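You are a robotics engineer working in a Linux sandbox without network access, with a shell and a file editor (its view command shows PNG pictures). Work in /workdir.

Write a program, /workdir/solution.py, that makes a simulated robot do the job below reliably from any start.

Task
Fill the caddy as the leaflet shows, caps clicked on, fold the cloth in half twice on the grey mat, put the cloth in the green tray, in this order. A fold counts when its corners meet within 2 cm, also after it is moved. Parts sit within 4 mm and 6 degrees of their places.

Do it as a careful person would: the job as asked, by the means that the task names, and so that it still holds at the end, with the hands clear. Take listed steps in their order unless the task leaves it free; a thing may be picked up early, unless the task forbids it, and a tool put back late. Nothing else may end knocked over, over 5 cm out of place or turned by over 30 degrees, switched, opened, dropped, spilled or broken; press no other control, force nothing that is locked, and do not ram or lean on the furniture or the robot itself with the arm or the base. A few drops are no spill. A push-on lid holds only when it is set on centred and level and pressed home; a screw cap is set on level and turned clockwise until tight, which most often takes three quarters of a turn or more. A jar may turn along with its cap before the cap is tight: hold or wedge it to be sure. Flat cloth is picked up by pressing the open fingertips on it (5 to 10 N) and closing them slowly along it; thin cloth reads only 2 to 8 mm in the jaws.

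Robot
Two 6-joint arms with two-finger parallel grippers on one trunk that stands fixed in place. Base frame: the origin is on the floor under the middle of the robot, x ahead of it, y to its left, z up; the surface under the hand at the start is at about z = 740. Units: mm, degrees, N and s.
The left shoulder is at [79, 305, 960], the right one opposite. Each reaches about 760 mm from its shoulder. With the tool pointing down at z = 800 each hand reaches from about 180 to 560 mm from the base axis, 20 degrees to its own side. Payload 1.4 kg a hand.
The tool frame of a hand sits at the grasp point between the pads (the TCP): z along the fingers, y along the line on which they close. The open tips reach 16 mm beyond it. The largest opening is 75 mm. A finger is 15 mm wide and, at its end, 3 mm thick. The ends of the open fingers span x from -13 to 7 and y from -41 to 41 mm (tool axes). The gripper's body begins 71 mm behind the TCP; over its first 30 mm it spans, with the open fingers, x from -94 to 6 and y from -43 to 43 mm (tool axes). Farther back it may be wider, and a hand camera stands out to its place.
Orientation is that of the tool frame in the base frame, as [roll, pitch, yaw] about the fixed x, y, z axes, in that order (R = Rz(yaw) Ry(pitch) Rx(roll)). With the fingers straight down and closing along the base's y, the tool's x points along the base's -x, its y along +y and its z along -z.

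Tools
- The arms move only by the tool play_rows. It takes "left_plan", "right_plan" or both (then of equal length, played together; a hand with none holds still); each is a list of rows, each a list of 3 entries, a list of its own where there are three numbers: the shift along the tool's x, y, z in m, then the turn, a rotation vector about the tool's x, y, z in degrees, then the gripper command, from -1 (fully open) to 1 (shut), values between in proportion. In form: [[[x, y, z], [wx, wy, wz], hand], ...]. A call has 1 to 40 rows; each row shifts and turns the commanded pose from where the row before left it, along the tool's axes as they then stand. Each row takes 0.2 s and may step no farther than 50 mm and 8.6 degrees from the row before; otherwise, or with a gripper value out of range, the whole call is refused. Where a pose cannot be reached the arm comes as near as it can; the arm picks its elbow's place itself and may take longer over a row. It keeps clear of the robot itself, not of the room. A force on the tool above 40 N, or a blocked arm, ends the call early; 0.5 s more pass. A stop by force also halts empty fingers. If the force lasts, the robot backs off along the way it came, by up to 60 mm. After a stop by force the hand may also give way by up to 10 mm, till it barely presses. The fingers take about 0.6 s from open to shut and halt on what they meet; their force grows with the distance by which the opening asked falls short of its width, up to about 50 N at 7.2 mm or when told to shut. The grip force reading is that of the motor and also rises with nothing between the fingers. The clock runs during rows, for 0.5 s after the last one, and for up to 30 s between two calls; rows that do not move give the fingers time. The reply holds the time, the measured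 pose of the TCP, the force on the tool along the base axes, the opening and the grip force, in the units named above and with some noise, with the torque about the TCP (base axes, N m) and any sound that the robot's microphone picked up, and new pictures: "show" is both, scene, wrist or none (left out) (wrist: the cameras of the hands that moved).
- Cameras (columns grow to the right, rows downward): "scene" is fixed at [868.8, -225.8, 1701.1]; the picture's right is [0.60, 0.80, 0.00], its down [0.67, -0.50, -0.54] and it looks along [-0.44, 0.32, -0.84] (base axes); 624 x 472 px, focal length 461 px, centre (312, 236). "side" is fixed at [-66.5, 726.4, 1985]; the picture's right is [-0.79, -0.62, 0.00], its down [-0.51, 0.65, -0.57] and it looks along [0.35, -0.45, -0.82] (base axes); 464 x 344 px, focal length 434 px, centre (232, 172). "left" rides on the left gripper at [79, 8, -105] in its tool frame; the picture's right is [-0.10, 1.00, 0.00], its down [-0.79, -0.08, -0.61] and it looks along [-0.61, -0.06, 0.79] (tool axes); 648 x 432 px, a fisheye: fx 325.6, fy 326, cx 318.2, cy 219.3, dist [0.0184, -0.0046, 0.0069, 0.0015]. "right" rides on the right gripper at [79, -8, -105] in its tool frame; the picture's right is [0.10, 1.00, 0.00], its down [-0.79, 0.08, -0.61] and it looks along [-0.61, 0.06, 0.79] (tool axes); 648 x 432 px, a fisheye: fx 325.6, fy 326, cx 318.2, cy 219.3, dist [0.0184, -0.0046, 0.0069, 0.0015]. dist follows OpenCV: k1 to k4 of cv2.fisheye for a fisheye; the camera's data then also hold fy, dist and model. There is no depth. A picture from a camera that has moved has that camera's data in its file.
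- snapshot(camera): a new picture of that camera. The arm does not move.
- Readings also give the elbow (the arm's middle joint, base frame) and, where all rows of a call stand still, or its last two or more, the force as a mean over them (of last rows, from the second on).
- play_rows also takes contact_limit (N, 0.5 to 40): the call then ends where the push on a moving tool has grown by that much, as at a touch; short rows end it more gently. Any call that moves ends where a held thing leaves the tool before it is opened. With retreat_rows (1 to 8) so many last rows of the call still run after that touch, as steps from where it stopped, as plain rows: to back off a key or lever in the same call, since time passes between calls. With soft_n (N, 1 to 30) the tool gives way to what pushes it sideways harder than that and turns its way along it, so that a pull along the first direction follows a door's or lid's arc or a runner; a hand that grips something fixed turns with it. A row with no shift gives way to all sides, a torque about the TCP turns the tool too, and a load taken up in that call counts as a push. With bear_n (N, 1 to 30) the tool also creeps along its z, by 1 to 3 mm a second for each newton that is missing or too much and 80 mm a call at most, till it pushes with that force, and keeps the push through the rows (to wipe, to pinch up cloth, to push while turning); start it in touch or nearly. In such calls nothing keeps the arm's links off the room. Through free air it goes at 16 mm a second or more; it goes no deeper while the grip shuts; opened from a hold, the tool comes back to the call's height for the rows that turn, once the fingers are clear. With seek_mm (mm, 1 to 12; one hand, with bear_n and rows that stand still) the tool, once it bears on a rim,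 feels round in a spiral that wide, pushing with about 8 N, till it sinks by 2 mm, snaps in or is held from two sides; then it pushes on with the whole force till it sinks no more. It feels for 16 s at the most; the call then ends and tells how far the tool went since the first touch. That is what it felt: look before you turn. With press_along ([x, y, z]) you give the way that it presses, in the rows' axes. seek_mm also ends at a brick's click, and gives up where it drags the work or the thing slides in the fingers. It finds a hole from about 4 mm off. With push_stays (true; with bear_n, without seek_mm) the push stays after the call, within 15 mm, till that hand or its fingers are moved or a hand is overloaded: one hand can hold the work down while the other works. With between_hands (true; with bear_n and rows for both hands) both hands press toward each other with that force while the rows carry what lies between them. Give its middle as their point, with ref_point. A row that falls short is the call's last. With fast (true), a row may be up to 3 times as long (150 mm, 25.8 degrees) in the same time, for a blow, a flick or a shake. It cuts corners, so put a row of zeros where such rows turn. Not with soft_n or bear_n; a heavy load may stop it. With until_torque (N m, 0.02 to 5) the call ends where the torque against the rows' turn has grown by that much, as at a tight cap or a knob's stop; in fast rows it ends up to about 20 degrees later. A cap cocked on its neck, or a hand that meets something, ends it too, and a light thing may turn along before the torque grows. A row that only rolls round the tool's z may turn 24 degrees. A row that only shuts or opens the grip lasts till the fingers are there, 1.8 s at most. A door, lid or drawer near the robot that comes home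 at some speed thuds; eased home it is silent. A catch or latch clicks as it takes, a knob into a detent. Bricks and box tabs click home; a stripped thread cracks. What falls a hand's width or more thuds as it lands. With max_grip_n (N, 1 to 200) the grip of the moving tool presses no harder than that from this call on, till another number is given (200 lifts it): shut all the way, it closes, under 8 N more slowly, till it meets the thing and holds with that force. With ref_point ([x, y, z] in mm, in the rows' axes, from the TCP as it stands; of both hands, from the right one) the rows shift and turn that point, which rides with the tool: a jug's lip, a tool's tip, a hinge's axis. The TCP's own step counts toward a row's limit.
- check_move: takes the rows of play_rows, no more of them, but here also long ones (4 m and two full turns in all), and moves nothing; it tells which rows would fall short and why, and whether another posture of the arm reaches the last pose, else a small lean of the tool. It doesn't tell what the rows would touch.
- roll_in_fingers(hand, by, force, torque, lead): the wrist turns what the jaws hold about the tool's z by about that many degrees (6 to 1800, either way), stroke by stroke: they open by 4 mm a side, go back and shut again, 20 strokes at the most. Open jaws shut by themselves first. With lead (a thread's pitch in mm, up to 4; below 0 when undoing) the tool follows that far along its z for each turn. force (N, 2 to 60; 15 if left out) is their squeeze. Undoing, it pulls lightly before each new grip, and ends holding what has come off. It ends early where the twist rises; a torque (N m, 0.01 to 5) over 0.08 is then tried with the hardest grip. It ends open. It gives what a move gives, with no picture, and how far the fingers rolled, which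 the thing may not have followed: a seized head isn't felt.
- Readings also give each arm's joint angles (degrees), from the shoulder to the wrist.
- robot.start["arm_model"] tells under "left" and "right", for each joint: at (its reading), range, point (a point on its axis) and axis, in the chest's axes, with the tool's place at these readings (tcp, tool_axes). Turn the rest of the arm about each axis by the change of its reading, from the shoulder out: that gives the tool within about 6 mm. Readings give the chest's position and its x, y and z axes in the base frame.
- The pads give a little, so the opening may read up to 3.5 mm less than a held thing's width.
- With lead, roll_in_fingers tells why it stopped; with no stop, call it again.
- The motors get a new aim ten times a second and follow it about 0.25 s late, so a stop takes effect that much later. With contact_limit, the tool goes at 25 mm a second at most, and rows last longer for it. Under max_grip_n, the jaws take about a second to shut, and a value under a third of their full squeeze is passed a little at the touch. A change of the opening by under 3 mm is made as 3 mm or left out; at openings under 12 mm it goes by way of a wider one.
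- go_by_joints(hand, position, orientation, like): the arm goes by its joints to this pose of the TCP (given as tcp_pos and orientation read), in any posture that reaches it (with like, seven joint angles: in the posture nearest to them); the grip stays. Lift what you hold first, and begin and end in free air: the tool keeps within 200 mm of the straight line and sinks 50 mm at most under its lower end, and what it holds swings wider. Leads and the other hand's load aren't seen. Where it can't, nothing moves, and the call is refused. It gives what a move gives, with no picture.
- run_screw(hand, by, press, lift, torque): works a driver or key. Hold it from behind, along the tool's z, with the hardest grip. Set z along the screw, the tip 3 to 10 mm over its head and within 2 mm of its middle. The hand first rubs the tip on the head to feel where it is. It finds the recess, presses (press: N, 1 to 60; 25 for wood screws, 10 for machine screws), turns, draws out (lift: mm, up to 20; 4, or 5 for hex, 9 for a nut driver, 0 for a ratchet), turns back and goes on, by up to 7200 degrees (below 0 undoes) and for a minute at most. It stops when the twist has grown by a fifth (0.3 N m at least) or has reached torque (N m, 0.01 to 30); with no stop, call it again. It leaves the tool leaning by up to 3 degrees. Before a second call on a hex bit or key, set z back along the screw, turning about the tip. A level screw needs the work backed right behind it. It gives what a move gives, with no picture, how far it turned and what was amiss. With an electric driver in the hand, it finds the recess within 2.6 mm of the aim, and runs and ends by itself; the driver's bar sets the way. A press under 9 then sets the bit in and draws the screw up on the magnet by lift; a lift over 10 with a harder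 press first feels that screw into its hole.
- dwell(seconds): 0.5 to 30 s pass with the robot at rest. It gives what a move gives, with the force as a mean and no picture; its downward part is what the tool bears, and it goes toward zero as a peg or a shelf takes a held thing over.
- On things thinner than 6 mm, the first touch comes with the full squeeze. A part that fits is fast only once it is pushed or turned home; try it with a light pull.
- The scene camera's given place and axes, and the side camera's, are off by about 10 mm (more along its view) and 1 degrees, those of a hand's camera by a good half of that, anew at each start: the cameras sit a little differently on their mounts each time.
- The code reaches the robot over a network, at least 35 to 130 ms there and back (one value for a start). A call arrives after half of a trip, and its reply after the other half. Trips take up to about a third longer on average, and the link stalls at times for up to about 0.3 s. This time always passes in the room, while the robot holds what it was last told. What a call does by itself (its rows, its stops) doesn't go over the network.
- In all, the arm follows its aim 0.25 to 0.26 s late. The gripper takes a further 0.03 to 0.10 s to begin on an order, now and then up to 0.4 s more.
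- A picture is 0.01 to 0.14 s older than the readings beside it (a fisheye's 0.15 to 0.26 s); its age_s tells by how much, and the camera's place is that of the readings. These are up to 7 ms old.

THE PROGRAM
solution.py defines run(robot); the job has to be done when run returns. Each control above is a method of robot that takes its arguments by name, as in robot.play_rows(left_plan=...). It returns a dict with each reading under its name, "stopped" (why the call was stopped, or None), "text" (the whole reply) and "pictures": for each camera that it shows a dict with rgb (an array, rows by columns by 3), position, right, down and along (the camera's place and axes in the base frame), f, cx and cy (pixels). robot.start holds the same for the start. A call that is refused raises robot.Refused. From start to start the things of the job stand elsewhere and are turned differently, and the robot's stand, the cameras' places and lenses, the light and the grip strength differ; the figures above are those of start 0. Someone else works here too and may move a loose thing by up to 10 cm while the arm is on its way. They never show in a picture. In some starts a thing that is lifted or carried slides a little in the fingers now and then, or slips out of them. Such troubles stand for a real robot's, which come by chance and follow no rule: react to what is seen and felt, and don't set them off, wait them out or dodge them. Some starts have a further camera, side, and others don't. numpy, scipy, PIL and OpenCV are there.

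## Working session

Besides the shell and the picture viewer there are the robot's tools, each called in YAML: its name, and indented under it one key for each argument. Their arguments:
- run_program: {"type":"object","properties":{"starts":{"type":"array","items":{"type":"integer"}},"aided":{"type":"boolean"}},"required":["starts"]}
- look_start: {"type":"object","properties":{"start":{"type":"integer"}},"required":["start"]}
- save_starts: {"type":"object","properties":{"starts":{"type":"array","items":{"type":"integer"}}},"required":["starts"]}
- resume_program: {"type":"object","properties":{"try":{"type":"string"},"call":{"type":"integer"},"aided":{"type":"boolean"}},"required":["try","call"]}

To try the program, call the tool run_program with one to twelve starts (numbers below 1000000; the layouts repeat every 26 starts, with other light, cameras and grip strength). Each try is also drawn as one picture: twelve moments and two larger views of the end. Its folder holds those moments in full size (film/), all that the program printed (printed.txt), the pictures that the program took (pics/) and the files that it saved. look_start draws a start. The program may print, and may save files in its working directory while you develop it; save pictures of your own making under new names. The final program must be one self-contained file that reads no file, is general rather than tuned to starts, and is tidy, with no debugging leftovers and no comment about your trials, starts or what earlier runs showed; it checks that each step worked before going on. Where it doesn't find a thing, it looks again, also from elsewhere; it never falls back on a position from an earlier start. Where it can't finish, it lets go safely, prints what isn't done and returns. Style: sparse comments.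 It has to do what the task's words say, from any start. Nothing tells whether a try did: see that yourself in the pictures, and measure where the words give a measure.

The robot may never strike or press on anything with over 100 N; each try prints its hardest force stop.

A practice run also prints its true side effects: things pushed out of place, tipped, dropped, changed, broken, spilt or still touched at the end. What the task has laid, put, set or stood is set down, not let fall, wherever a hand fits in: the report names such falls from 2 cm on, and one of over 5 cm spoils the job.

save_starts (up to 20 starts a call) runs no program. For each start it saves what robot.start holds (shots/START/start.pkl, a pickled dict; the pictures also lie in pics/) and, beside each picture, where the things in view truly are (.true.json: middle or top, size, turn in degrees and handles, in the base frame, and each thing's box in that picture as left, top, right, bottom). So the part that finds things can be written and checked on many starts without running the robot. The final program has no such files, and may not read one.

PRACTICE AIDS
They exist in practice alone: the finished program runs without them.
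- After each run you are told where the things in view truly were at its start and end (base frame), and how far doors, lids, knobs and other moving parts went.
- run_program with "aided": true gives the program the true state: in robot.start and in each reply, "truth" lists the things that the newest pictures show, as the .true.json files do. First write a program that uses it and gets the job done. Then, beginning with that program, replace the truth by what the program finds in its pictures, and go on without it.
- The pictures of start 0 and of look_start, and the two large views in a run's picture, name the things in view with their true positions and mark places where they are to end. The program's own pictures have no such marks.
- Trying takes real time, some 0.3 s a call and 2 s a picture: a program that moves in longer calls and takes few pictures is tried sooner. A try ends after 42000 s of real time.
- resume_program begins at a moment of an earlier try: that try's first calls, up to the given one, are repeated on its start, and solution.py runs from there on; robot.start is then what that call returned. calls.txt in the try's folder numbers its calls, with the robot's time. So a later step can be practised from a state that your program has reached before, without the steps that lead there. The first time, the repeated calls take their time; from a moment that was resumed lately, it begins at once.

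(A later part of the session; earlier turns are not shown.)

```bash
cd /workdir && cat src/l_pinch.py src/m_cloth.py
```

```text
TIP = np.array([.75, 0, 16])
LEANS = range(-30, 61, 3)
HELD = .7


def fingertip(R):
    """The lowest point of the shut fingers, in the tool's axes."""
    return TIP + np.multiply.outer(np.clip(R[..., 2, 0] / .1, -1, 1), [-6.25, 0, 0])


def level(spot, z=MAT):
    return np.r_[spot[:2], z]


def cloth_corner(views, rough, one, other, z, radius=40.):
    """Where the cloth's edges that face the two directions meet near a spot; None if that is out of sight."""
    grid = Map(rough[0] - 2 * radius, rough[0] + 2 * radius, rough[1] - 2 * radius, rough[1] + 2 * radius, 1.)
    layers = tint(grid.layers(views, z), 'cloth')
    blue = cv2.morphologyEx(np.uint8(cv2.GaussianBlur(np.float32(consensus(layers)), (0, 0), .8) > .5), cv2.MORPH_OPEN, np.ones((3, 3), np.uint8))
    _, labels, stats, _ = cv2.connectedComponentsWithStats(blue)
    if stats[1:, 4].max(initial=0) < 500:
        return None
    points = grid.spots(z)[labels == 1 + stats[1:, 4].argmax()]
    tip = points[(points @ (one + other)).argmax()]
    near = points[norm(points - tip) < 20] - tip
    corner = tip + one * np.percentile(near @ one, 99.5) + other * np.percentile(near @ other, 99.5)
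    unseen = np.isnan(layers).all(0)[norm(grid.xy - corner[:2]) < 5]
    return None if unseen.any() or norm((corner - rough)[:2]) > radius else level(corner)


def blueness(view, spots):
    """The share of the spots in sight that have the cloth's colour."""
    seen = view.sees(spots)
    return float(np.sum(tint(sample(view.colour, view.pixels(spots)), 'cloth') * seen) / max(seen.sum(), 1))


class Pincher(Filler):
    """Picks up, carries and smooths cloth."""

    def tip(self, arm):
        return (arm.tool() * Pose(TIP)).p

    def ground(self, spot):
        return MAT if np.abs(self.mat.inv().carry(spot[None])[0, :2]).max() < MAT_HALF + 2 else TABLE

    def posture(self, arm, spot, way, facing, leans=LEANS, lean=0., pitch=0., width=40., also=()):
        """A pose that brings the fingertips to a spot, closing along the way, tilted as little as reach and room allow.

        The same axes must also serve at the given shifts from the spot. Returns the pose, its lean and its pitch."""
        tilts = np.array(list(product(leans, range(-39, 52, 3))), float)
        R = turn(-tilts[:, :1] * np.cross(UP, way)) @ aim(bearing(way) + 90 * facing, tilts[:, 1])
        tools = Pose(spot - R @ TIP + 6.25 * np.abs(R[:, 2, :1]) * UP, R)
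        cost = (tilts[:, 0] - lean) ** 2 + .4 * (tilts[:, 1] - pitch) ** 2
        for shift in [0 * UP, *also]:
            q = arm.joints(tools.shifted(shift))
            cost[slack(q) < 4] = np.inf
            good = np.nonzero(np.isfinite(cost))[0]
            if len(good):
                balls = arm.balls(q[good], width)
                height = np.where(balls[..., 3] > 0, balls[..., 2] - balls[..., 3] - MAT - 15, np.inf).min(-1)
                room = np.minimum(gap(self.obstacles(arm)[1:], balls, 15), height + 5)
                cost[good] += np.where(room > 4, 3 * (15 - room) ** 2, np.inf)
        if np.isinf(cost.min()):
            raise Stuck('the cloth is out of reach')
        return tools[cost.argmin()], *tilts[cost.argmin()]

    def carry(self, vias, step=15., width=None, free=True):
        """Takes each arm straight from pose to pose, all in step, while the fingers may open to a width."""
        paths, last = {arm: [] for arm in vias}, {arm: arm.tool() for arm in vias}
        for goals in zip(*vias.values()):
            n = int(max(max(norm(goal.p - last[arm].p) / step, norm(turn_of(last[arm].R.T @ goal.R)) / 5) for arm, goal in zip(vias, goals))) + 1
            for arm, goal in zip(vias, goals):
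                path = arm.joints(last[arm].toward(goal, np.arange(n + 1) / n))
                paths[arm] += list((path if slack(path).min() > -3 else np.linspace(path[0], path[-1], n + 1))[1:])
                last[arm] = goal
        if width is None:
            self.follow({arm: np.array(path) for arm, path in paths.items()}, free)
        else:
            self.play({arm: arm.orders(path) for arm, path in paths.items()}, [arm.grip] + [jaw(opening) for opening in np.linspace(13, width, len(paths[arm]) - 1)])

    def touch(self, arm, tool, force):
        """Lowers the fingertips to a pose and presses with them."""
        point = fingertip(tool.R)
        self.glide(arm, tool.shifted(12 * UP))
        self.settle(arm, tool.p + tool.R @ point + 10 * UP, point, 1.2)
        self.nudge(arm, -10 * UP, point, free=False)
        self.play({arm: np.linspace(arm.order, self.bearing_on(arm, force, point), 4)[1:]})

    def sideways(self, arm, shift):
        """The change of the motor orders that shifts the fingertips a little."""
        return np.r_[np.linalg.solve(arm.levers(fingertip(arm.tool().R))[:, :3], shift), 0, 0, 0]

    def astride(self, arm, edge, way, facing, depth, layers, pitch=0., out=10.):
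        """The pose with one fingertip so far outside an edge, and the other so deep on the cloth."""
        outer, inner = self.ground(edge - out * way) + 1.5 * layers * (out < 0), self.ground(edge + depth * way) + 1.5 * layers
        spot = level(edge + way * (depth - out) / 2, (outer + inner) / 2)
        return self.posture(arm, spot, way, facing, [np.degrees((inner - outer) / (depth + out))], 0, pitch, depth + out, [40 * UP, way * (depth + out) / 2])[0]

    def rise(self, arm, height=35.):
        goal = arm.tool().shifted(height * UP)
        for _ in range(3):
            with suppress(Slipped):
                return self.glide(arm, goal)

    def hover(self, arm, tool, width):
        self.grip([arm], width, 4, max_grip_n=200)
        self.travel(arm, arm.joints(tool.shifted(40 * UP)))

    def scoop(self, arm, tool, way, force=8., gap=0., side=2., share=.5):
        """The inner finger holds the cloth down while the outer one sweeps the edge up against it; tells whether that caught it."""
        self.touch(arm, tool, side * way - force * UP)
        self.fingers(arm, way)  # dev
        widths = np.r_[np.linspace(arm.opening, 13, int(arm.opening / K('rate', 6))), gap]
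        orders = arm.order + np.outer(arm.opening - np.r_[widths[1:], gap], self.sideways(arm, way * share))
        with suppress(Slipped):
            self.play({arm: np.r_[orders, orders[-1:]]}, [arm.grip] + [jaw(width) for width in widths[1:]] + [jaw(gap)])
        self.fingers(arm, way)  # dev
        arm.grasp = self.tip(arm)
        with suppress(Slipped):
            self.relax(arm)
        return arm.opening > HELD

    def slide(self, arm, tool, shift, force=4.):
        """Presses the shut fingertips on the top layer and draws it along."""
        self.hover(arm, tool, 0)
        self.touch(arm, tool, -force * UP)
        goal = self.tip(arm) + shift
        for _ in range(4):
            miss = level(goal - self.tip(arm), 0)
            if norm(miss) < 1 + norm(shift) / 10:
                break
            with suppress(Slipped):
                self.play({arm: arm.order + np.outer(np.linspace(0, 1, int(norm(miss) / 8) + 2)[1:], self.sideways(arm, miss))})
        log('   slid', shift, 'miss', goal - self.tip(arm))  # dev
        with suppress(Slipped):
            self.relax(arm)
        self.rise(arm)

    def smooth(self, arm, tool, way, force=5.):
        """Presses the fingertips on the cloth and spreads them: one stays, the other strokes the top layer flat."""
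        self.hover(arm, tool, 6)
        self.touch(arm, tool, -force * UP)
        t = np.arange(5) / 4
        for width in (24, 48, 72):
            orders = self.bearing_on(arm, 2 * way - force * UP, fingertip(tool.R)) + np.outer(t, self.sideways(arm, way * (width - arm.opening) / 2))
            self.play({arm: orders}, arm.grip + t * (jaw(width) - arm.grip))
        self.relax(arm)
        self.glide(arm, arm.tool().shifted(40 * UP))
SIDE, INSET, SHALLOW, DEEP = 308., 16., 28., 45.
HAND = {'left': 1, 'right': -1}
STAGGER = 7.
PEEL = [(-225, 22, 28, 45), (-165, 75, 50, 40), (-120, 92, 52, 5), (-62, 64, 46, -35), (-20, 20, 28, -45)]


class Folder(Pincher):
    """Folds the cloth and puts it into the tray."""

    def quad(self, centre, z, arms=None):
        """The corners of the cloth as it lies: near left, near right, far right, far left."""
        views, grid = [], Map(centre[0] - 350, centre[0] + 350, centre[1] - 350, centre[1] + 350, 2)
        for _ in range(6):
            with suppress(Stuck):
                views.append(self.gaze(centre, 270., arms=arms, unlike=views))
                self.crop(views[-1], centre, 'quad')  # dev
                outline, cut = cloth_outline(views, grid, z)
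                if not cut.any():
                    corners = corners_of(outline)
                    log('   sides', len(views), norm(corners - np.roll(corners, -1, 0)))  # dev
                    return np.array([level(corner) for corner in np.roll(corners, -np.argmax(corners @ [-1, 1]), 0)])
                centre = level(outline[cut].mean(0))
        raise Stuck('the cloth was not found')

    def take_corner(self, arm, corner, ahead, depth):
        """Scoops up a near corner; returns its place and whether it is held. One that lies across the mat's edge is first drawn onto the mat."""
        outward = HAND[arm.side] * np.cross(UP, ahead)
        place = lambda: self.astride(arm, corner - K('inset', INSET) * outward, ahead, -HAND[arm.side], depth, 1, 8, K('out1', 7))
        for last in (False, False, True):
            self.hover(arm, place(), depth + K('out1', 7))
            view = self.look(arm)
            seen = cloth_corner([view], corner, -ahead, outward, self.ground(corner) + 1)
            self.tell('near ' + arm.side, seen, view)  # dev
            corner = corner if seen is None else seen
            if last or self.ground(corner - INSET * outward - 13 * ahead) == self.ground(corner - INSET * outward + (depth + 3) * ahead):
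                return corner, self.scoop(arm, place(), ahead, K('force1', 9), K('gap1', 0))
            shift = (20 - MAT_HALF - self.mat.inv().carry(corner[None])[0, 0]) * ahead
            spot = corner + 55 * ahead - 15 * outward + UP
            self.slide(arm, self.posture(arm, spot, ahead, -HAND[arm.side], pitch=8, width=0, also=[40 * UP, shift])[0], shift, K('fs', 5))
            self.tell('slid')  # dev
            corner = corner + shift

    def take_corners(self, quad):
        """Each hand takes a near corner and they pull the edge between them taut; returns how much cloth is in each grip."""
        left = unit(quad[0] - quad[1])
        ahead, corners, pleats = np.cross(left, UP), dict(zip(self.arms, quad)), {}
        for attempt in range(5):
            for arm in [arm for arm in self.arms if arm not in pleats]:
                corners[arm], held = self.take_corner(arm, corners[arm], ahead, K('h', SHALLOW) + 3 * attempt)
                if held:
                    pleats[arm] = (arm.grasp - corners[arm]) @ ahead
                else:
                    self.rise(arm)
            if len(pleats) == 2:
                down = {arm: arm.tool() for arm in self.arms}
                spare = max(SIDE - 2 * K('inset', INSET) + K('pull', 20) - (self.left.grasp - self.right.grasp) @ left, 0)
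                with suppress(Slipped):
                    self.carry({arm: [down[arm].shifted(30 * UP + 10 * ahead + HAND[arm.side] * left * shift) for shift in (0, spare / 2)] for arm in self.arms}, free=False)
                log('   pleats', np.array(list(pleats.values())), 'span %.0f +%.0f -> %.0f' % ((self.left.grasp - self.right.grasp) @ left, spare, (self.tip(self.left) - self.tip(self.right)) @ left))  # dev
                self.tell('stretched', None, self.look(self.left))  # dev
                pleats = {arm: pleat for arm, pleat in pleats.items() if arm.opening > HELD}
                if len(pleats) == 2:
                    return pleats
                self.carry({arm: [down[arm].shifted((3 if arm in pleats else 30) * UP)] for arm in self.arms})
        raise Stuck('a corner of the cloth could not be picked up')

    def fold_once(self):
        """Both hands lift the cloth by two corners, trail its lower edge on the near part of the mat and lay the corners on that edge."""
        quad = self.quad(self.mat.p, MAT + 2)
        self.tell('flat', quad)  # dev
        pleats = self.take_corners(quad)
        span = norm(self.tip(self.left) - self.tip(self.right)) + K('taut', 4)
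        ahead, left = self.mat.R[:, 0], self.mat.R[:, 1]
        middle = self.on_mat(max(345 - self.mat.p[0], -165), np.clip(-self.mat.p[1] / 2, -22, 22))
        spots = lambda back, up: {arm: middle + HAND[arm.side] * left * span / 2 + (back + pleats[arm]) * ahead + up * UP for arm in self.arms}
        poses = lambda *vias: {arm: [self.posture(arm, spots(*via)[arm], ahead, -HAND[arm.side], pitch=8)[0] for via in vias] for arm in self.arms}
        self.carry(poses((20, 150), (-20, 260), (-60, 315)), free=False)
        self.tell('hanging'); self.shot('hanging')  # dev
        self.carry(poses((-28, 272), (22, 250), (82, 220), (K('drag', 150), 185)), free=False)
        self.tell('dragged'); self.shot('dragged')  # dev
        corners = {arm: middle + HAND[arm.side] * left * SIDE / 2 for arm in self.arms}
        for back, up, radius in ((120, 130, 70), (60, 62, 0), (K('short', 0), 8, 25)):
            for arm in self.arms * (radius > 0):
                view = self.look(arm)
                seen = cloth_corner([view], corners[arm], -ahead, HAND[arm.side] * left, MAT + 1, radius)
                self.tell('far ' + arm.side, seen, view)  # dev
                corners[arm] = corners[arm] if seen is None else seen
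            left = unit(corners[self.left] - corners[self.right])
            ahead, middle = np.cross(left, UP), sum(corners.values()) / 2 - HAND[self.folder().side] * K('stagger', 0) * left
            self.carry(poses((back, up)), free=False)
        span -= K('taut', 4)
        for arm in self.arms:
            self.settle(arm, spots(back, up)[arm], TIP, 1.5, 2)
        self.tell('laid'); self.shot('laid')  # dev
        self.carry(poses((back - 18, up)), 6, 36)
        self.tell('opened')  # dev
        self.carry(poses((back - K('comb1', 50), up + 1), (back - K('comb1', 50), 55)), 10)
        self.ends = corners
        self.tell('fold1', None, self.look(self.left))  # dev

    def folder(self):
        """The arm for the second fold, which is to end between the shoulders."""
        return self.left if self.mat.p[1] > 0 else self.right

    def fold_again(self):
        """One hand peels its end over: first toward the crease, which flips the end, then out to the other corners."""
        arm, helper = self.folder(), self.other(self.folder())
        corner, target, facing = self.ends[arm], self.ends[helper], HAND[arm.side]
        way = unit(target - corner)
        ahead = facing * np.cross(UP, way)
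        self.park(arm)
        anchor = self.posture(helper, target + 18 * (ahead - way) + 3 * UP, way, facing, range(-30, 31, 3), -10, width=0, also=[40 * UP])[0]
        self.hover(helper, anchor, 0)
        if K('anchor', 1):
            self.touch(helper, anchor, -4 * UP)
        self.tell('anchored')  # dev
        diagonal, depth, out = unit(way + ahead), K('deep', 42), K('out', 5)
        place = lambda: self.astride(arm, corner, diagonal, facing, depth, 2, out=out)
        self.hover(arm, place(), depth + out)
        view = self.look(arm)
        seen = cloth_corner([view], corner, -ahead, -way, MAT + 2)
        self.tell('end', seen, view)  # dev
        corner = corner if seen is None else seen
        self.scoop(arm, place(), diagonal, K('force', 7), K('gap', 0), K('side', 2))
        view = self.look(arm)
        self.tell('scooped %.2f' % blueness(view, corner + np.array([a * way + b * ahead + UP for a in (3, 7, 11) for b in (3, 7, 11)])), None, view)  # dev
        self.relax(helper)
        self.glide(helper, anchor.shifted(40 * UP))
        self.park(helper)
        self.tell('freed')  # dev
        onward = unit(way - ahead)
        end = target - (depth - K('on', 0)) * onward - K('dx', 0) * ahead + K('dy', 0) * way
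        path = [(end + on * way + back * ahead + up * UP, yaw, 0) for on, back, up, yaw in K('peel', PEEL)]
        path += [(end + on * onward + up * UP, -45, K('lean', 0)) for on, up in ((0, K('low', 10)), (20, K('low', 10)), (60, K('comb', 12)), (60, 60))]
        vias = [self.posture(arm, spot, rot(2, facing * yaw) @ way, facing, range(-45, 61, 3), -lean, width=10)[0] for spot, yaw, lean in path]
        self.carry({arm: vias[:-3]}, K('step', 12))
        self.settle(arm, (vias[-4] * Pose(TIP)).p, TIP, 1.5, 2)
        self.tell('laid'); self.shot('laid')  # dev
        self.carry({arm: vias[-3:-2]}, 6, 40)
        self.tell('opened')  # dev
        self.carry({arm: vias[-2:]}, 10)
        self.stack = target, ahead, -way
        self.tell('combed', None, self.look(arm))  # dev
        if K('iron', 0):
            self.iron(target, -ahead, way)

    def iron(self, corner, ahead, left):
        options = []
        for arm, facing in product(self.arms, (-1, 1)):
            with suppress(Stuck):
                spot = corner - K('back', 85) * left - 16 * ahead + 4 * UP
                tool, _, pitch = self.posture(arm, spot, left, facing, [0], width=72, also=[40 * UP, 36 * left, 36 * left + 40 * UP])
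                options.append((abs(pitch) + norm(arm.joints(tool) - arm.q) / 20, arm, tool))
        if options:
            _, arm, tool = min(options, key=lambda option: option[0])
            self.park(self.other(arm))
            self.smooth(arm, tool, left)
            self.tell('ironed by ' + arm.side, None, self.look(arm))  # dev
```

```bash
cd /workdir && cat src/g_motion.py src/c_arm.py
```

```text
PARK = {'left': np.array([10., -28., 98., 85., 0., 0.]), 'right': np.array([-25., -28., 98., 85., 0., 0.])}
EFFORT = np.array([1.5, 1.5, 1., .7, .7, .4])
ROBOT = [box(-100, 170, -430, 430, 785, 860), rod(860, 1800, 50)] + [rod(-100, 40, 62).at(Pose(p)) for p in SHOULDER.values()]


def jaw(width):
    return float(np.clip(1 - 2 * width / OPEN, -1, 1))


def resample(values, times):
    return np.stack([np.interp(times, np.arange(len(values)), column) for column in np.transpose(values)], -1)


class Motion:
    """Moves the arms among the obstacles."""

    def __init__(self, robot):
        self.robot = robot
        self.left, self.right = self.arms = [Arm(side, robot.start) for side in ('left', 'right')]
        self.fixtures, self.things = [], []
        self.chance = np.random.default_rng(1)
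        self.snaps = 0

    def other(self, arm):
        return self.right if arm is self.left else self.left

    def scenery(self, skip=()):
        return [solid for thing in self.things if thing not in skip and all(thing is not arm.held for arm in self.arms)
                for solid in thing.solids()]

    def obstacles(self, arm, skip=()):
        return self.fixtures + [solid.at(arm.base) for solid in ROBOT] + self.scenery(skip)

    def play(self, orders, grips=None, **options):
        """Sends each arm its motor orders, cut into rows that the robot accepts."""
        if not all(np.isfinite(o).all() for o in orders.values()):
            raise Stuck('a pose is out of reach')
        sizes = [np.maximum(norm(shift) / 42, norm(swing) / 7.5) for shift, swing in (arm.steps(o) for arm, o in orders.items())]
        times = np.concatenate([k + np.arange(1, n + 1) / n for k, n in enumerate(np.max(sizes, 0).astype(int) + 1)])
        rows = {arm: resample(np.c_[np.r_[[arm.order], o], np.r_[arm.grip, [arm.grip] * len(o) if grips is None else grips]], times)
                for arm, o in orders.items()}
        for part in np.array_split(np.arange(len(times)), (len(times) + 39) // 40):
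            plans = {arm.side + '_plan': arm.rows(r[part, :6], r[part, 6]) for arm, r in rows.items()}
            try:
                reply = self.robot.play_rows(**plans, **options)
            except self.robot.Refused as refusal:
                raise Stuck(str(refusal))
            self.snaps += any(line.startswith('heard') and ('snap' in line or 'click' in line) for line in reply['text'].splitlines())
            for arm, r in rows.items():
                arm.order, arm.grip = r[part[-1], :6], r[part[-1], 6]
                arm.read(reply)
            if reply['stopped'] or 'fell short' in reply['text'] or 'out of reach' in reply['text']:
                for arm in rows:
                    arm.order = arm.q.copy()
                raise (Slipped if 'held thing' in reply['text'] else Halted)(reply['stopped'] or 'a pose was out of reach')
        return reply

    def follow(self, paths, free=True):
        """Takes the arms along paths of joint angles; in free air, what they miss corrects the next orders."""
        self.play({arm: arm.orders(path) for arm, path in paths.items()})
        for arm, path in paths.items():
            if free:
                arm.order = arm.order + .4 * np.clip(arm.q - path[-1], -1.5, 1.5)

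    def glide(self, arm, goal, step=20., free=True):
        path = arm.line(goal, step)
        if slack(path).min() < -1:
            raise Stuck('a straight move is out of reach')
        self.follow({arm: path}, free)

    def nudge(self, arm, shift, point=(0., 0., 0.), rows=1, free=True):
        """Shifts a point of the tool a little, by the three strong joints, which move more finely than the wrist."""
        change = np.linalg.solve(arm.levers(point)[:, :3], shift)
        moved = np.r_[np.abs(change) > .025, [False] * 3]
        path = arm.q + np.outer(np.arange(1, rows + 1) / rows, np.r_[change, 0, 0, 0] * moved)
        self.play({arm: np.where(moved, arm.orders(path), arm.order)})
        if free:
            arm.order = arm.order + .5 * moved * np.clip(arm.q - path[-1], -1, 1)

    def settle(self, arm, target, point=(0., 0., 0.), within=.7, tries=4):
        for _ in range(tries):
            miss = target - (arm.tool() * Pose(point)).p
            if norm(miss * [1, 1, .5]) < within:
                break
            self.nudge(arm, miss, point, int(norm(miss) / 10) + 1)

    def grip(self, arms, width, rows=3, **options):
        return self.play({arm: [arm.order] * rows for arm in arms}, [jaw(width)] * rows, **options)

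    def bearing_on(self, arm, force, point):
        """Motor orders with which a point of the tool pushes with a force on what it touches."""
        give = np.degrees(force @ arm.levers(point)) / STIFFNESS
        arm.lead = np.sign(give)
        return arm.q + give + STICTION * np.tanh(give / .3)

    def look(self, arm):
        reply = self.play({arm: [arm.order]}, show='wrist')
        return View(arm, reply['pictures'][arm.side]['rgb'])

    def route(self, arm, goal, margin=25.):
        """Joint angles to pass on a free way to the goal."""
        solids, load = self.obstacles(arm) + self.other(arm).solids(), arm.load()
        ends = np.array([arm.q, goal])
        tools = arm.tool(ends)
        near = gap(solids, arm.balls(ends, arm.opening, load), margin)
        if near[1] < -8:
            raise Stuck('something is in the way of the arm')

        def clear(q):
            way = norm(arm.tool(q).p[:, None] - tools.p)
            need = np.minimum((near + .2 * way).min(1), margin) - 2
            return (gap(solids, arm.balls(q, arm.opening, load), margin) >= need) & (slack(q) >= min(0, slack(ends).min()))

        nodes = [ends - [0, lift, 0, 0, 0, 0] for lift in (5, 10, 17, 25, 35)]
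        nodes += [arm.joints(tools.shifted(way * d)) for d in (30, 70, 130) for way in (UP, -tools.R[..., 2], UP - tools.R[..., 2])]
        nodes += [np.c_[ends[:, 0], [PARK[arm.side][1:]] * 2]]
        nodes += [ends - [0, 12, 0, 0, 0, 0] + self.chance.normal(0, 12, (2, 6)) / EFFORT for _ in range(20)]
        nodes = np.concatenate(nodes)
        nodes = nodes[slack(nodes) > 0]
        nodes = np.r_[ends, nodes[clear(nodes)]]
        cost, passed = norm((nodes[:, None] - nodes) * EFFORT) + 4, set()
        while True:
            length, before = sparse.csgraph.dijkstra(cost, False, 1, True)
            if np.isinf(length[0]):
                raise Stuck('there is no free way for the arm')
            way = [0]
            while way[-1] != 1:
                way.append(before[way[-1]])
            for a, b in zip(way, way[1:]):
                if (a, b) not in passed and not clear(np.linspace(nodes[a], nodes[b], int(cost[a, b] / 1.5) + 2)).all():
                    cost[a, b] = cost[b, a] = 0
                    break
                passed.add((a, b))
            else:
                return nodes[way[1:]]

    def travel(self, arm, goal):
        if np.abs(goal - arm.q).max() > 1:
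            self.follow({arm: arm.sweep(self.route(arm, goal))})

    def park(self, arm):
        self.travel(arm, PARK[arm.side])
FLEX = np.array([0., .035, .065, .13, .35, 0.])
BACKLASH = .11
STICTION = np.array([.24, .25, .2, .15, .15, .15])
STIFFNESS = np.radians([80e3, 80e3, 80e3, 10e3, 10e3, 10e3])
LINK_MASS = [0., 1.47, .98, .47, .4, .8]
OPEN = 75.


class Stuck(Exception):
    """A step that did not work."""


class Lost(Stuck):
    """A thing that is nowhere to be seen."""


class Halted(Stuck):
    """A move that ended early."""


class Slipped(Halted):
    """A thing that has left the fingers."""


def joint_axes(frames):
    return [frame[..., k] for frame, k in zip(frames, (2, 1, 1, 1, 2, 0))]


def droop(side, q):
    """Degrees by which the links hang off their motors under their own weight."""
    origins, frames, _, _ = chain(side, q)
    centres = [origins[0], (origins[1] + origins[2]) / 2, (origins[2] + origins[3]) / 2 + 20 * frames[2][..., 2],
               (origins[3] + origins[4]) / 2, origins[4] + 20 * frames[4][..., 0], origins[4] + frames[5] @ [80., 0., -10.]]
    torque = np.stack([sum(np.sum(np.cross(centres[k] - origins[j], -.00981 * LINK_MASS[k] * UP) * axis, -1)
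                           for k in range(j, 6)) for j, axis in enumerate(joint_axes(frames))], -1)
    return FLEX * torque + BACKLASH * np.tanh(torque / .05)


class Arm:
    """One arm. Its joint angles are those of the motors; its poses are true ones, as far as it is calibrated."""

    def __init__(self, side, reply):
        self.side = side
        self.offsets = np.zeros(6)
        self.mount = Pose(*MOUNT[side])
        self.base = Pose()
        self.lens = Lens(reply['pictures'][side])
        self.lead = np.zeros(6)
        self.grip = -1.
        self.held = self.hold = self.grasp = None
        self.read(reply)
        self.order = self.q.copy()

    def read(self, reply):
        self.q = inverse(self.side, *pose_of(reply, self.side))
        if not np.all(np.abs(self.q - joints_of(reply, self.side)) < 3):
            self.q = joints_of(reply, self.side)
        self.q[0] -= BACKLASH * self.lead[0]
        self.opening = reply[self.side + '_grip_width']
        self.force = np.array(reply.get(self.side + '_mean force', reply[self.side + '_ft_force']), float)

    def tool(self, q=None):
        q = self.q if q is None else q
        return self.base * Pose(*forward(self.side, q + self.offsets + droop(self.side, q)))

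    def joints(self, tool):
        local = (self.base.inv() * tool)[...]
        q = inverse(self.side, local.p, local.R) - self.offsets
        return q - droop(self.side, q - droop(self.side, q))

    def balls(self, q, opening, load=None):
        """Balls that cover the arm from the elbow on, and what it holds."""
        origins, frames, _, _ = chain(self.side, q + self.offsets)
        fore = [origins[2] + frames[2] @ [x, 0., z] for x, z in ((0, 0), (60, 55), (120, 60), (180, 60), (245, 60))]
        centres = self.base.carry(np.stack(fore + [origins[4], origins[4] + 35 * frames[4][..., 2]], -2))
        radii = np.broadcast_to(np.array([48., 38, 36, 36, 44, 44, 40])[:, None], centres.shape[:-1] + (1,))
        hand = hand_balls(self.side, opening)
        hand = hand if load is None else np.r_[hand, load]
        return np.concatenate([carry_balls(self.tool(q), hand), np.concatenate([centres, radii], -1)], -2)

    def load(self):
        return carry_balls(self.hold, self.held.shape.balls) if self.held else None

    def solids(self):
        """The arm as an obstacle for the other one."""
        balls, half = self.balls(self.q, self.opening)[-8:], self.opening / 2
        balls = np.r_[balls, [[*(balls[1, :3] + SHOULDER[self.side]) / 2, 70]]]
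        hand = [box(-97, 9, -47, 47, -103, -69), box(0, 97, -26, 26, -123, -87)]
        hand += [box(x, 7, -half - thick, half + thick, z - 18, z) for x, thick, z in ((-24, 5, 16), (-43, 12, -2), (-62, 19, -20), (-88, 27, -38), (-88, 27, -52))]
        return [Solid(Pose(centre), [0, 0, 0], pad=r) for *centre, r in balls] + [solid.at(self.tool()) for solid in hand]

    def levers(self, point, q=None):
        """Millimetres that a point of the tool moves for a degree of each joint."""
        q = self.q if q is None else q
        return ((self.tool(q + .01 * np.eye(6)) * Pose(point)).p - (self.tool(q) * Pose(point)).p).T / .01

    def line(self, goal, step=25., start=None):
        start = start or self.tool()
        n = int(max(norm(goal.p - start.p) / step, norm(turn_of(start.R.T @ goal.R)) / 5)) + 1
        return self.joints(start.toward(goal, np.arange(1, n + 1) / n))

    def sweep(self, vias, step=30.):
        """A path through joint space, in steps that rows can take."""
        path, start = [], self.q
        for via in vias:
            poses = self.tool(np.linspace(start, via, 25))
            shift = norm(np.diff(poses.p, axis=0)).max()
            swing = norm(turn_of(np.swapaxes(poses.R[:-1], 1, 2) @ poses.R[1:])).max()
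            ticks = np.linspace(0, 1, int(24 * max(shift / step, swing / 6)) + 2)
            path += list(start + np.outer(np.r_[ticks[1] / 2, ticks[1:-1], 1 - ticks[1] / 3, 1], via - start))
            start = via

    def orders(self, path):
        """Motor orders for a path: each joint is led by as much as friction keeps it back."""
        orders, last = [], self.q
        for q in path:
            moved = np.abs(q - last) > .02
            self.lead = np.where(moved, np.sign(q - last), self.lead)
            last = np.where(moved, q, last)
            orders.append(last + STICTION * self.lead)
        return np.array(orders)

    def steps(self, orders):
        poses = Pose(*forward(self.side, np.r_[[self.order], orders]))
        steps = poses[:-1].inv() * poses[1:]
        return steps.p, turn_of(steps.R)

    def rows(self, orders, grips):
        return [[(p / 1000).tolist(), w.tolist(), float(g)] for p, w, g in zip(*self.steps(orders), grips)]
```

```bash
cd /workdir && cat dev/cdbg.py dev/cgo.py dev/st4.py; ls runs/079_start0 | head -50
```

```text
def _corners(self):
    T = self.robot.truth
    if 'cloth' not in T or 'grey mat' not in T: return None
    m = T['grey mat']['top']; C = (self.mat * flat(m[0], m[1], MAT).inv()).carry(np.array(T['cloth']['own_corners'], float))
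    if not hasattr(self, 'c0'): self.c0 = int(np.argmax(C[:, 1] - C[:, 0]))
    return np.roll(C, -self.c0, 0)
def _tell(self, tag, seen=None, view=None):
    C = _corners(self); s = ''
    if view is not None: cv2.imwrite('v_%03d_%s.jpg' % (self.robot.n, tag.replace(' ', '-')), view.rgb[..., ::-1])
    if C is None: return log(tag, self.robot.n, seen)
    f = lambda c: '%4.0f,%4.0f,%3.0f|' % tuple(c); t = self.robot.truth['cloth']
    if seen is not None: s = 'err ' + ' '.join('%.1f,%.1f' % tuple((p - C[norm(C - p).argmin()])[:2]) for p in np.atleast_2d(seen))
    elif view is not None and tag[:3] in ('nea', 'far', 'end'): s = 'UNSEEN'
    two = norm(C[0] - C[1]) < 150
    log('%-12s %3d c3 %s' % (tag, self.robot.n, f(self.mat.inv().carry(C[3:])[0])), f(C[0] - C[3]), *((f(C[1] - C[3]), f(C[2] - C[3]), 'SPREAD %.0f' % max(norm(p - q) for p, q in combinations(C, 2))) if two else (f(C[1] - C[2]), '%.0f %.0f' % (norm(C[0] - C[1]), norm(C[2] - C[3])))),
        'top %.0f' % (t['top_z'] - MAT), '%.1f %.1f' % (self.left.opening, self.right.opening), s)
def _fingers(self, arm, way):
    T = arm.tool(); f = T.carry(fingertip(T.R) + np.array([[0, 1, 0], [0, -1, 0]]) * arm.opening / 2); f = f[np.argsort(f @ way)]
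    if arm.opening > 15: self._f0 = f
    else: log('     pinch', arm.side, 'tilt %.0f z %.1f %.1f -> %.1f inner slid %.1f opening %.1f' % (np.degrees(np.arccos(-T.R[2, 2])), *(self._f0[:, 2] - MAT), f[0, 2] - MAT, (f[1] - self._f0[1]) @ way, arm.opening))
Motion.tell, Motion.fingers, Motion.corners = _tell, _fingers, _corners
_K = {}
def K(name, default): return _K.get(name, default)
def pick_variant():
    V = eval(open('/workdir/tmp/variants').read()); f = '/workdir/tmp/variant'; k = int(open(f).read()); open(f, 'w').write(str(k + 1)); _K.update(V[k % len(V)]); log('VARIANT', _K)
def run(robot):
    robot = Rec(robot); t0 = time.time()
    try:
        pick_variant()
        if robot.start['clock'] > 1: b = restore(Folder, robot); b.__dict__.setdefault('snaps', 0)
        else: b = Folder(robot); b.calibrate(); checkpoint(b, 'cal')
        if not b.things: b.furnish()
        b.fixtures[0] = box(-2000, 2000, -2000, 2000, 0, TABLE + 22); b.shot('start'); stage = getattr(b, 'stage', 0)
        for k, name in enumerate(K('steps', ['fold_once', 'fold_again'])):
            if k < stage: continue
            getattr(b, name)(); b.park(b.left); b.park(b.right); b.shot(name); b.stage = k + 1; checkpoint(b, name.replace('_', '-'))
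    except Exception: print(traceback.format_exc()[-300:]); log(traceback.format_exc())
    print('calls', robot.n, 'real %.0f' % (time.time() - t0))
def run(robot):
    robot = Rec(robot)
    try:
        pick_variant(); b = restore(Folder, robot); b.tell('start'); a = getattr(b, K('arm', 'left')); b.park(b.other(a))
        for k, P in enumerate(K('cycles', [])):
            P = {**dict(d=30, w=75, force=7, gap=5, pitch=0, rate=6, hang=0, drop=5, wide=60), **K('base', {}), **P}; log(K('cycles', [])[k])
            C = b.corners(); t = robot.truth['cloth']; m = robot.truth['grey mat']['top']; mid = (b.mat * flat(m[0], m[1], MAT).inv()).carry(np.array([t['centre']], float))[0]
            dia = unit(level(mid - C.mean(0), 0)); e1, e2 = rot(2, 45) @ dia, rot(2, -45) @ dia; c = level(C.mean(0))
            tip = c + e1 * ((C - c) @ e1).min() + e2 * ((C - c) @ e2).min(); way = np.cross(UP, dia); spot = tip + P['d'] * dia; opts = []
            for facing in (-1, 1):
                with suppress(Stuck):
                    sg = np.sign(aim(bearing(way) + 90 * facing, 20)[:, 2] @ -dia)
                    T, _, pitch = b.posture(a, spot, way, facing, [0], pitch=sg * P['pitch'], width=P['w'], also=[40 * UP]); opts.append((abs(pitch - sg * P['pitch']) + abs(a.joints(T)[5]) / 10, facing, T, sg * pitch))
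            _, facing, T, pitch = min(opts, key=lambda o: o[0]); log('   pitch', pitch, 'camera toward tip', (T.R[:, 0] @ dia < 0))
            b.hover(a, T, P['w']); b.tell('over', None, b.look(a)); b.touch(a, T, -P['force'] * UP); b.fingers(a, way)
            widths = np.r_[np.linspace(a.opening, 13, int(a.opening / P['rate']))[1:], P['gap'], P['gap']]
            with suppress(Slipped): b.play({a: [a.order] * len(widths)}, [jaw(w) for w in widths])
            b.fingers(a, way)
            with suppress(Slipped): b.relax(a)
            b.tell('pinched', None, b.look(a)); T = a.tool()
            b.carry({a: [T.shifted(45 * UP + 8 * dia)]}); b.shot('lifted'); log('      z', (b.corners()[:, 2] - MAT).round()); b.tell('lifted')
            if P['hang']:
                b.carry({a: [T.shifted(u * dia + z * UP) for u, z in ((50, 130), (120, 205), (180, 205))]}); b.shot('hang'); b.tell('hang')
                b.carry({a: [T.shifted(u * dia + z * UP) for u, z in ((150, 150), (100, 100), (45, 50))]})
            b.carry({a: [T.shifted(P['drop'] * UP)]}); b.carry({a: [a.tool()]* 3}, 5, P['wide']); b.carry({a: [a.tool().shifted(45 * UP)]}); b.tell('released', None, b.look(a))
    except Exception: print(traceback.format_exc()[-300:]); log(traceback.format_exc())
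c_080_quad.jpg
c_082_quad.jpg
c_084_quad.jpg
c_086_quad.jpg
calls.txt
ck_173_fold-once_322.5.pkl
ck_76_cal_144.5.pkl
film
film.png
log.pkl
out.txt
pics
printed.txt
s_077_start.png
s_155_hanging.png
s_157_dragged.png
s_167_laid.png
s_173_fold_once.png
solution.py
states.pkl
text.txt
v_089_near-left.jpg
v_103_near-left.jpg
v_113_near-right.jpg
v_128_near-right.jpg
v_145_near-right.jpg
v_153_stretched.jpg
v_158_far-left.jpg
v_159_far-right.jpg
v_162_far-left.jpg
v_163_far-right.jpg
v_170_fold1.jpg
```

```bash
cd /workdir && ./cv.sh 5 '079_start0/v_*' '079_start0/s_1*' && tail -n 12 runs/079_start23/text.txt | cut -c1-400; grep -a "slid\|near\|pinch" runs/079_start0/out.txt | cut -c1-170
```

```text
153 play_rows {'right_plan': 2} 280.2 None []
154 play_rows {'right_plan': 2} 281.2 None []
155 play_rows {'right_plan': 3} 282.4 None []
156 play_rows {'right_plan': 2} 283.4 None []
157 play_rows {'right_plan': 4, 'max_grip_n': 200} 285.0 None []
158 play_rows {'right_plan': 4} 286.6 None []
159 play_rows {'right_plan': 1, 'show': 'wrist'} 287.4 None []
160 play_rows {'right_plan': 2} 288.5 None []
161 play_rows {'right_plan': 1} 289.3 None []
162 play_rows {'right_plan': 1} 290.1 None []
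163 play_rows {'right_plan': 3} 291.3 None []
164 play_rows {'right_plan': 7} 292.7 stopped in row 5 (right hand): the force on the tool passed its limit at 41 N (the readings are from after the stop); the commanded pose is now the measured one ['stops so far: 1, the hardest at 41 N', 'stopped in row 5 (right hand): the force on the tool passed its limit at 41 N (the readings are from after the stop); the commanded pose is now the measured on
near left     89 c3   96, 151,  1| -307, -27, -2| -305, -44,  0| 306 288 top 16 35.1 75.0 err 0.6,-1.5
   slid [40.1  4.8 -0. ] miss [-3.6 -4.7  0.3]
slid         100 c3   96, 151,  1| -269, -11,  0| -308, -34,  0| 309 288 top 23 0.0 75.0 
near left    103 c3   96, 151,  1| -269, -11,  0| -308, -34,  0| 309 288 top 23 35.1 75.0 err -2.8,-2.3
     pinch left tilt 6 z 0.5 1.1 -> 0.9 inner slid -0.8 opening 2.3
near right   113 c3   96, 151,  1| -245, -11, 15| -309, -16,  0| 294 289 top 21 2.3 35.1 err -1.4,-4.0
   slid [ 9.4  1.1 -0. ] miss [6.3 1.9 0.3]
slid         125 c3   96, 151,  1| -245, -11, 15| -309, -16,  0| 294 289 top 21 2.3 0.0 
near right   128 c3   96, 151,  1| -245, -11, 15| -309, -16,  0| 294 289 top 21 2.3 35.1 err -2.3,-4.1
   slid [10.3  1.2 -0. ] miss [7.5 1.1 0.1]
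slid         142 c3   96, 151,  1| -245, -11, 15| -309, -16,  0| 294 289 top 21 2.3 0.0 
near right   145 c3   96, 151,  1| -245, -11, 15| -309, -16,  0| 294 289 top 21 2.3 35.1 err -2.2,-4.1
     pinch right tilt 8 z 0.4 1.4 -> 1.1 inner slid -8.2 opening 3.4
```

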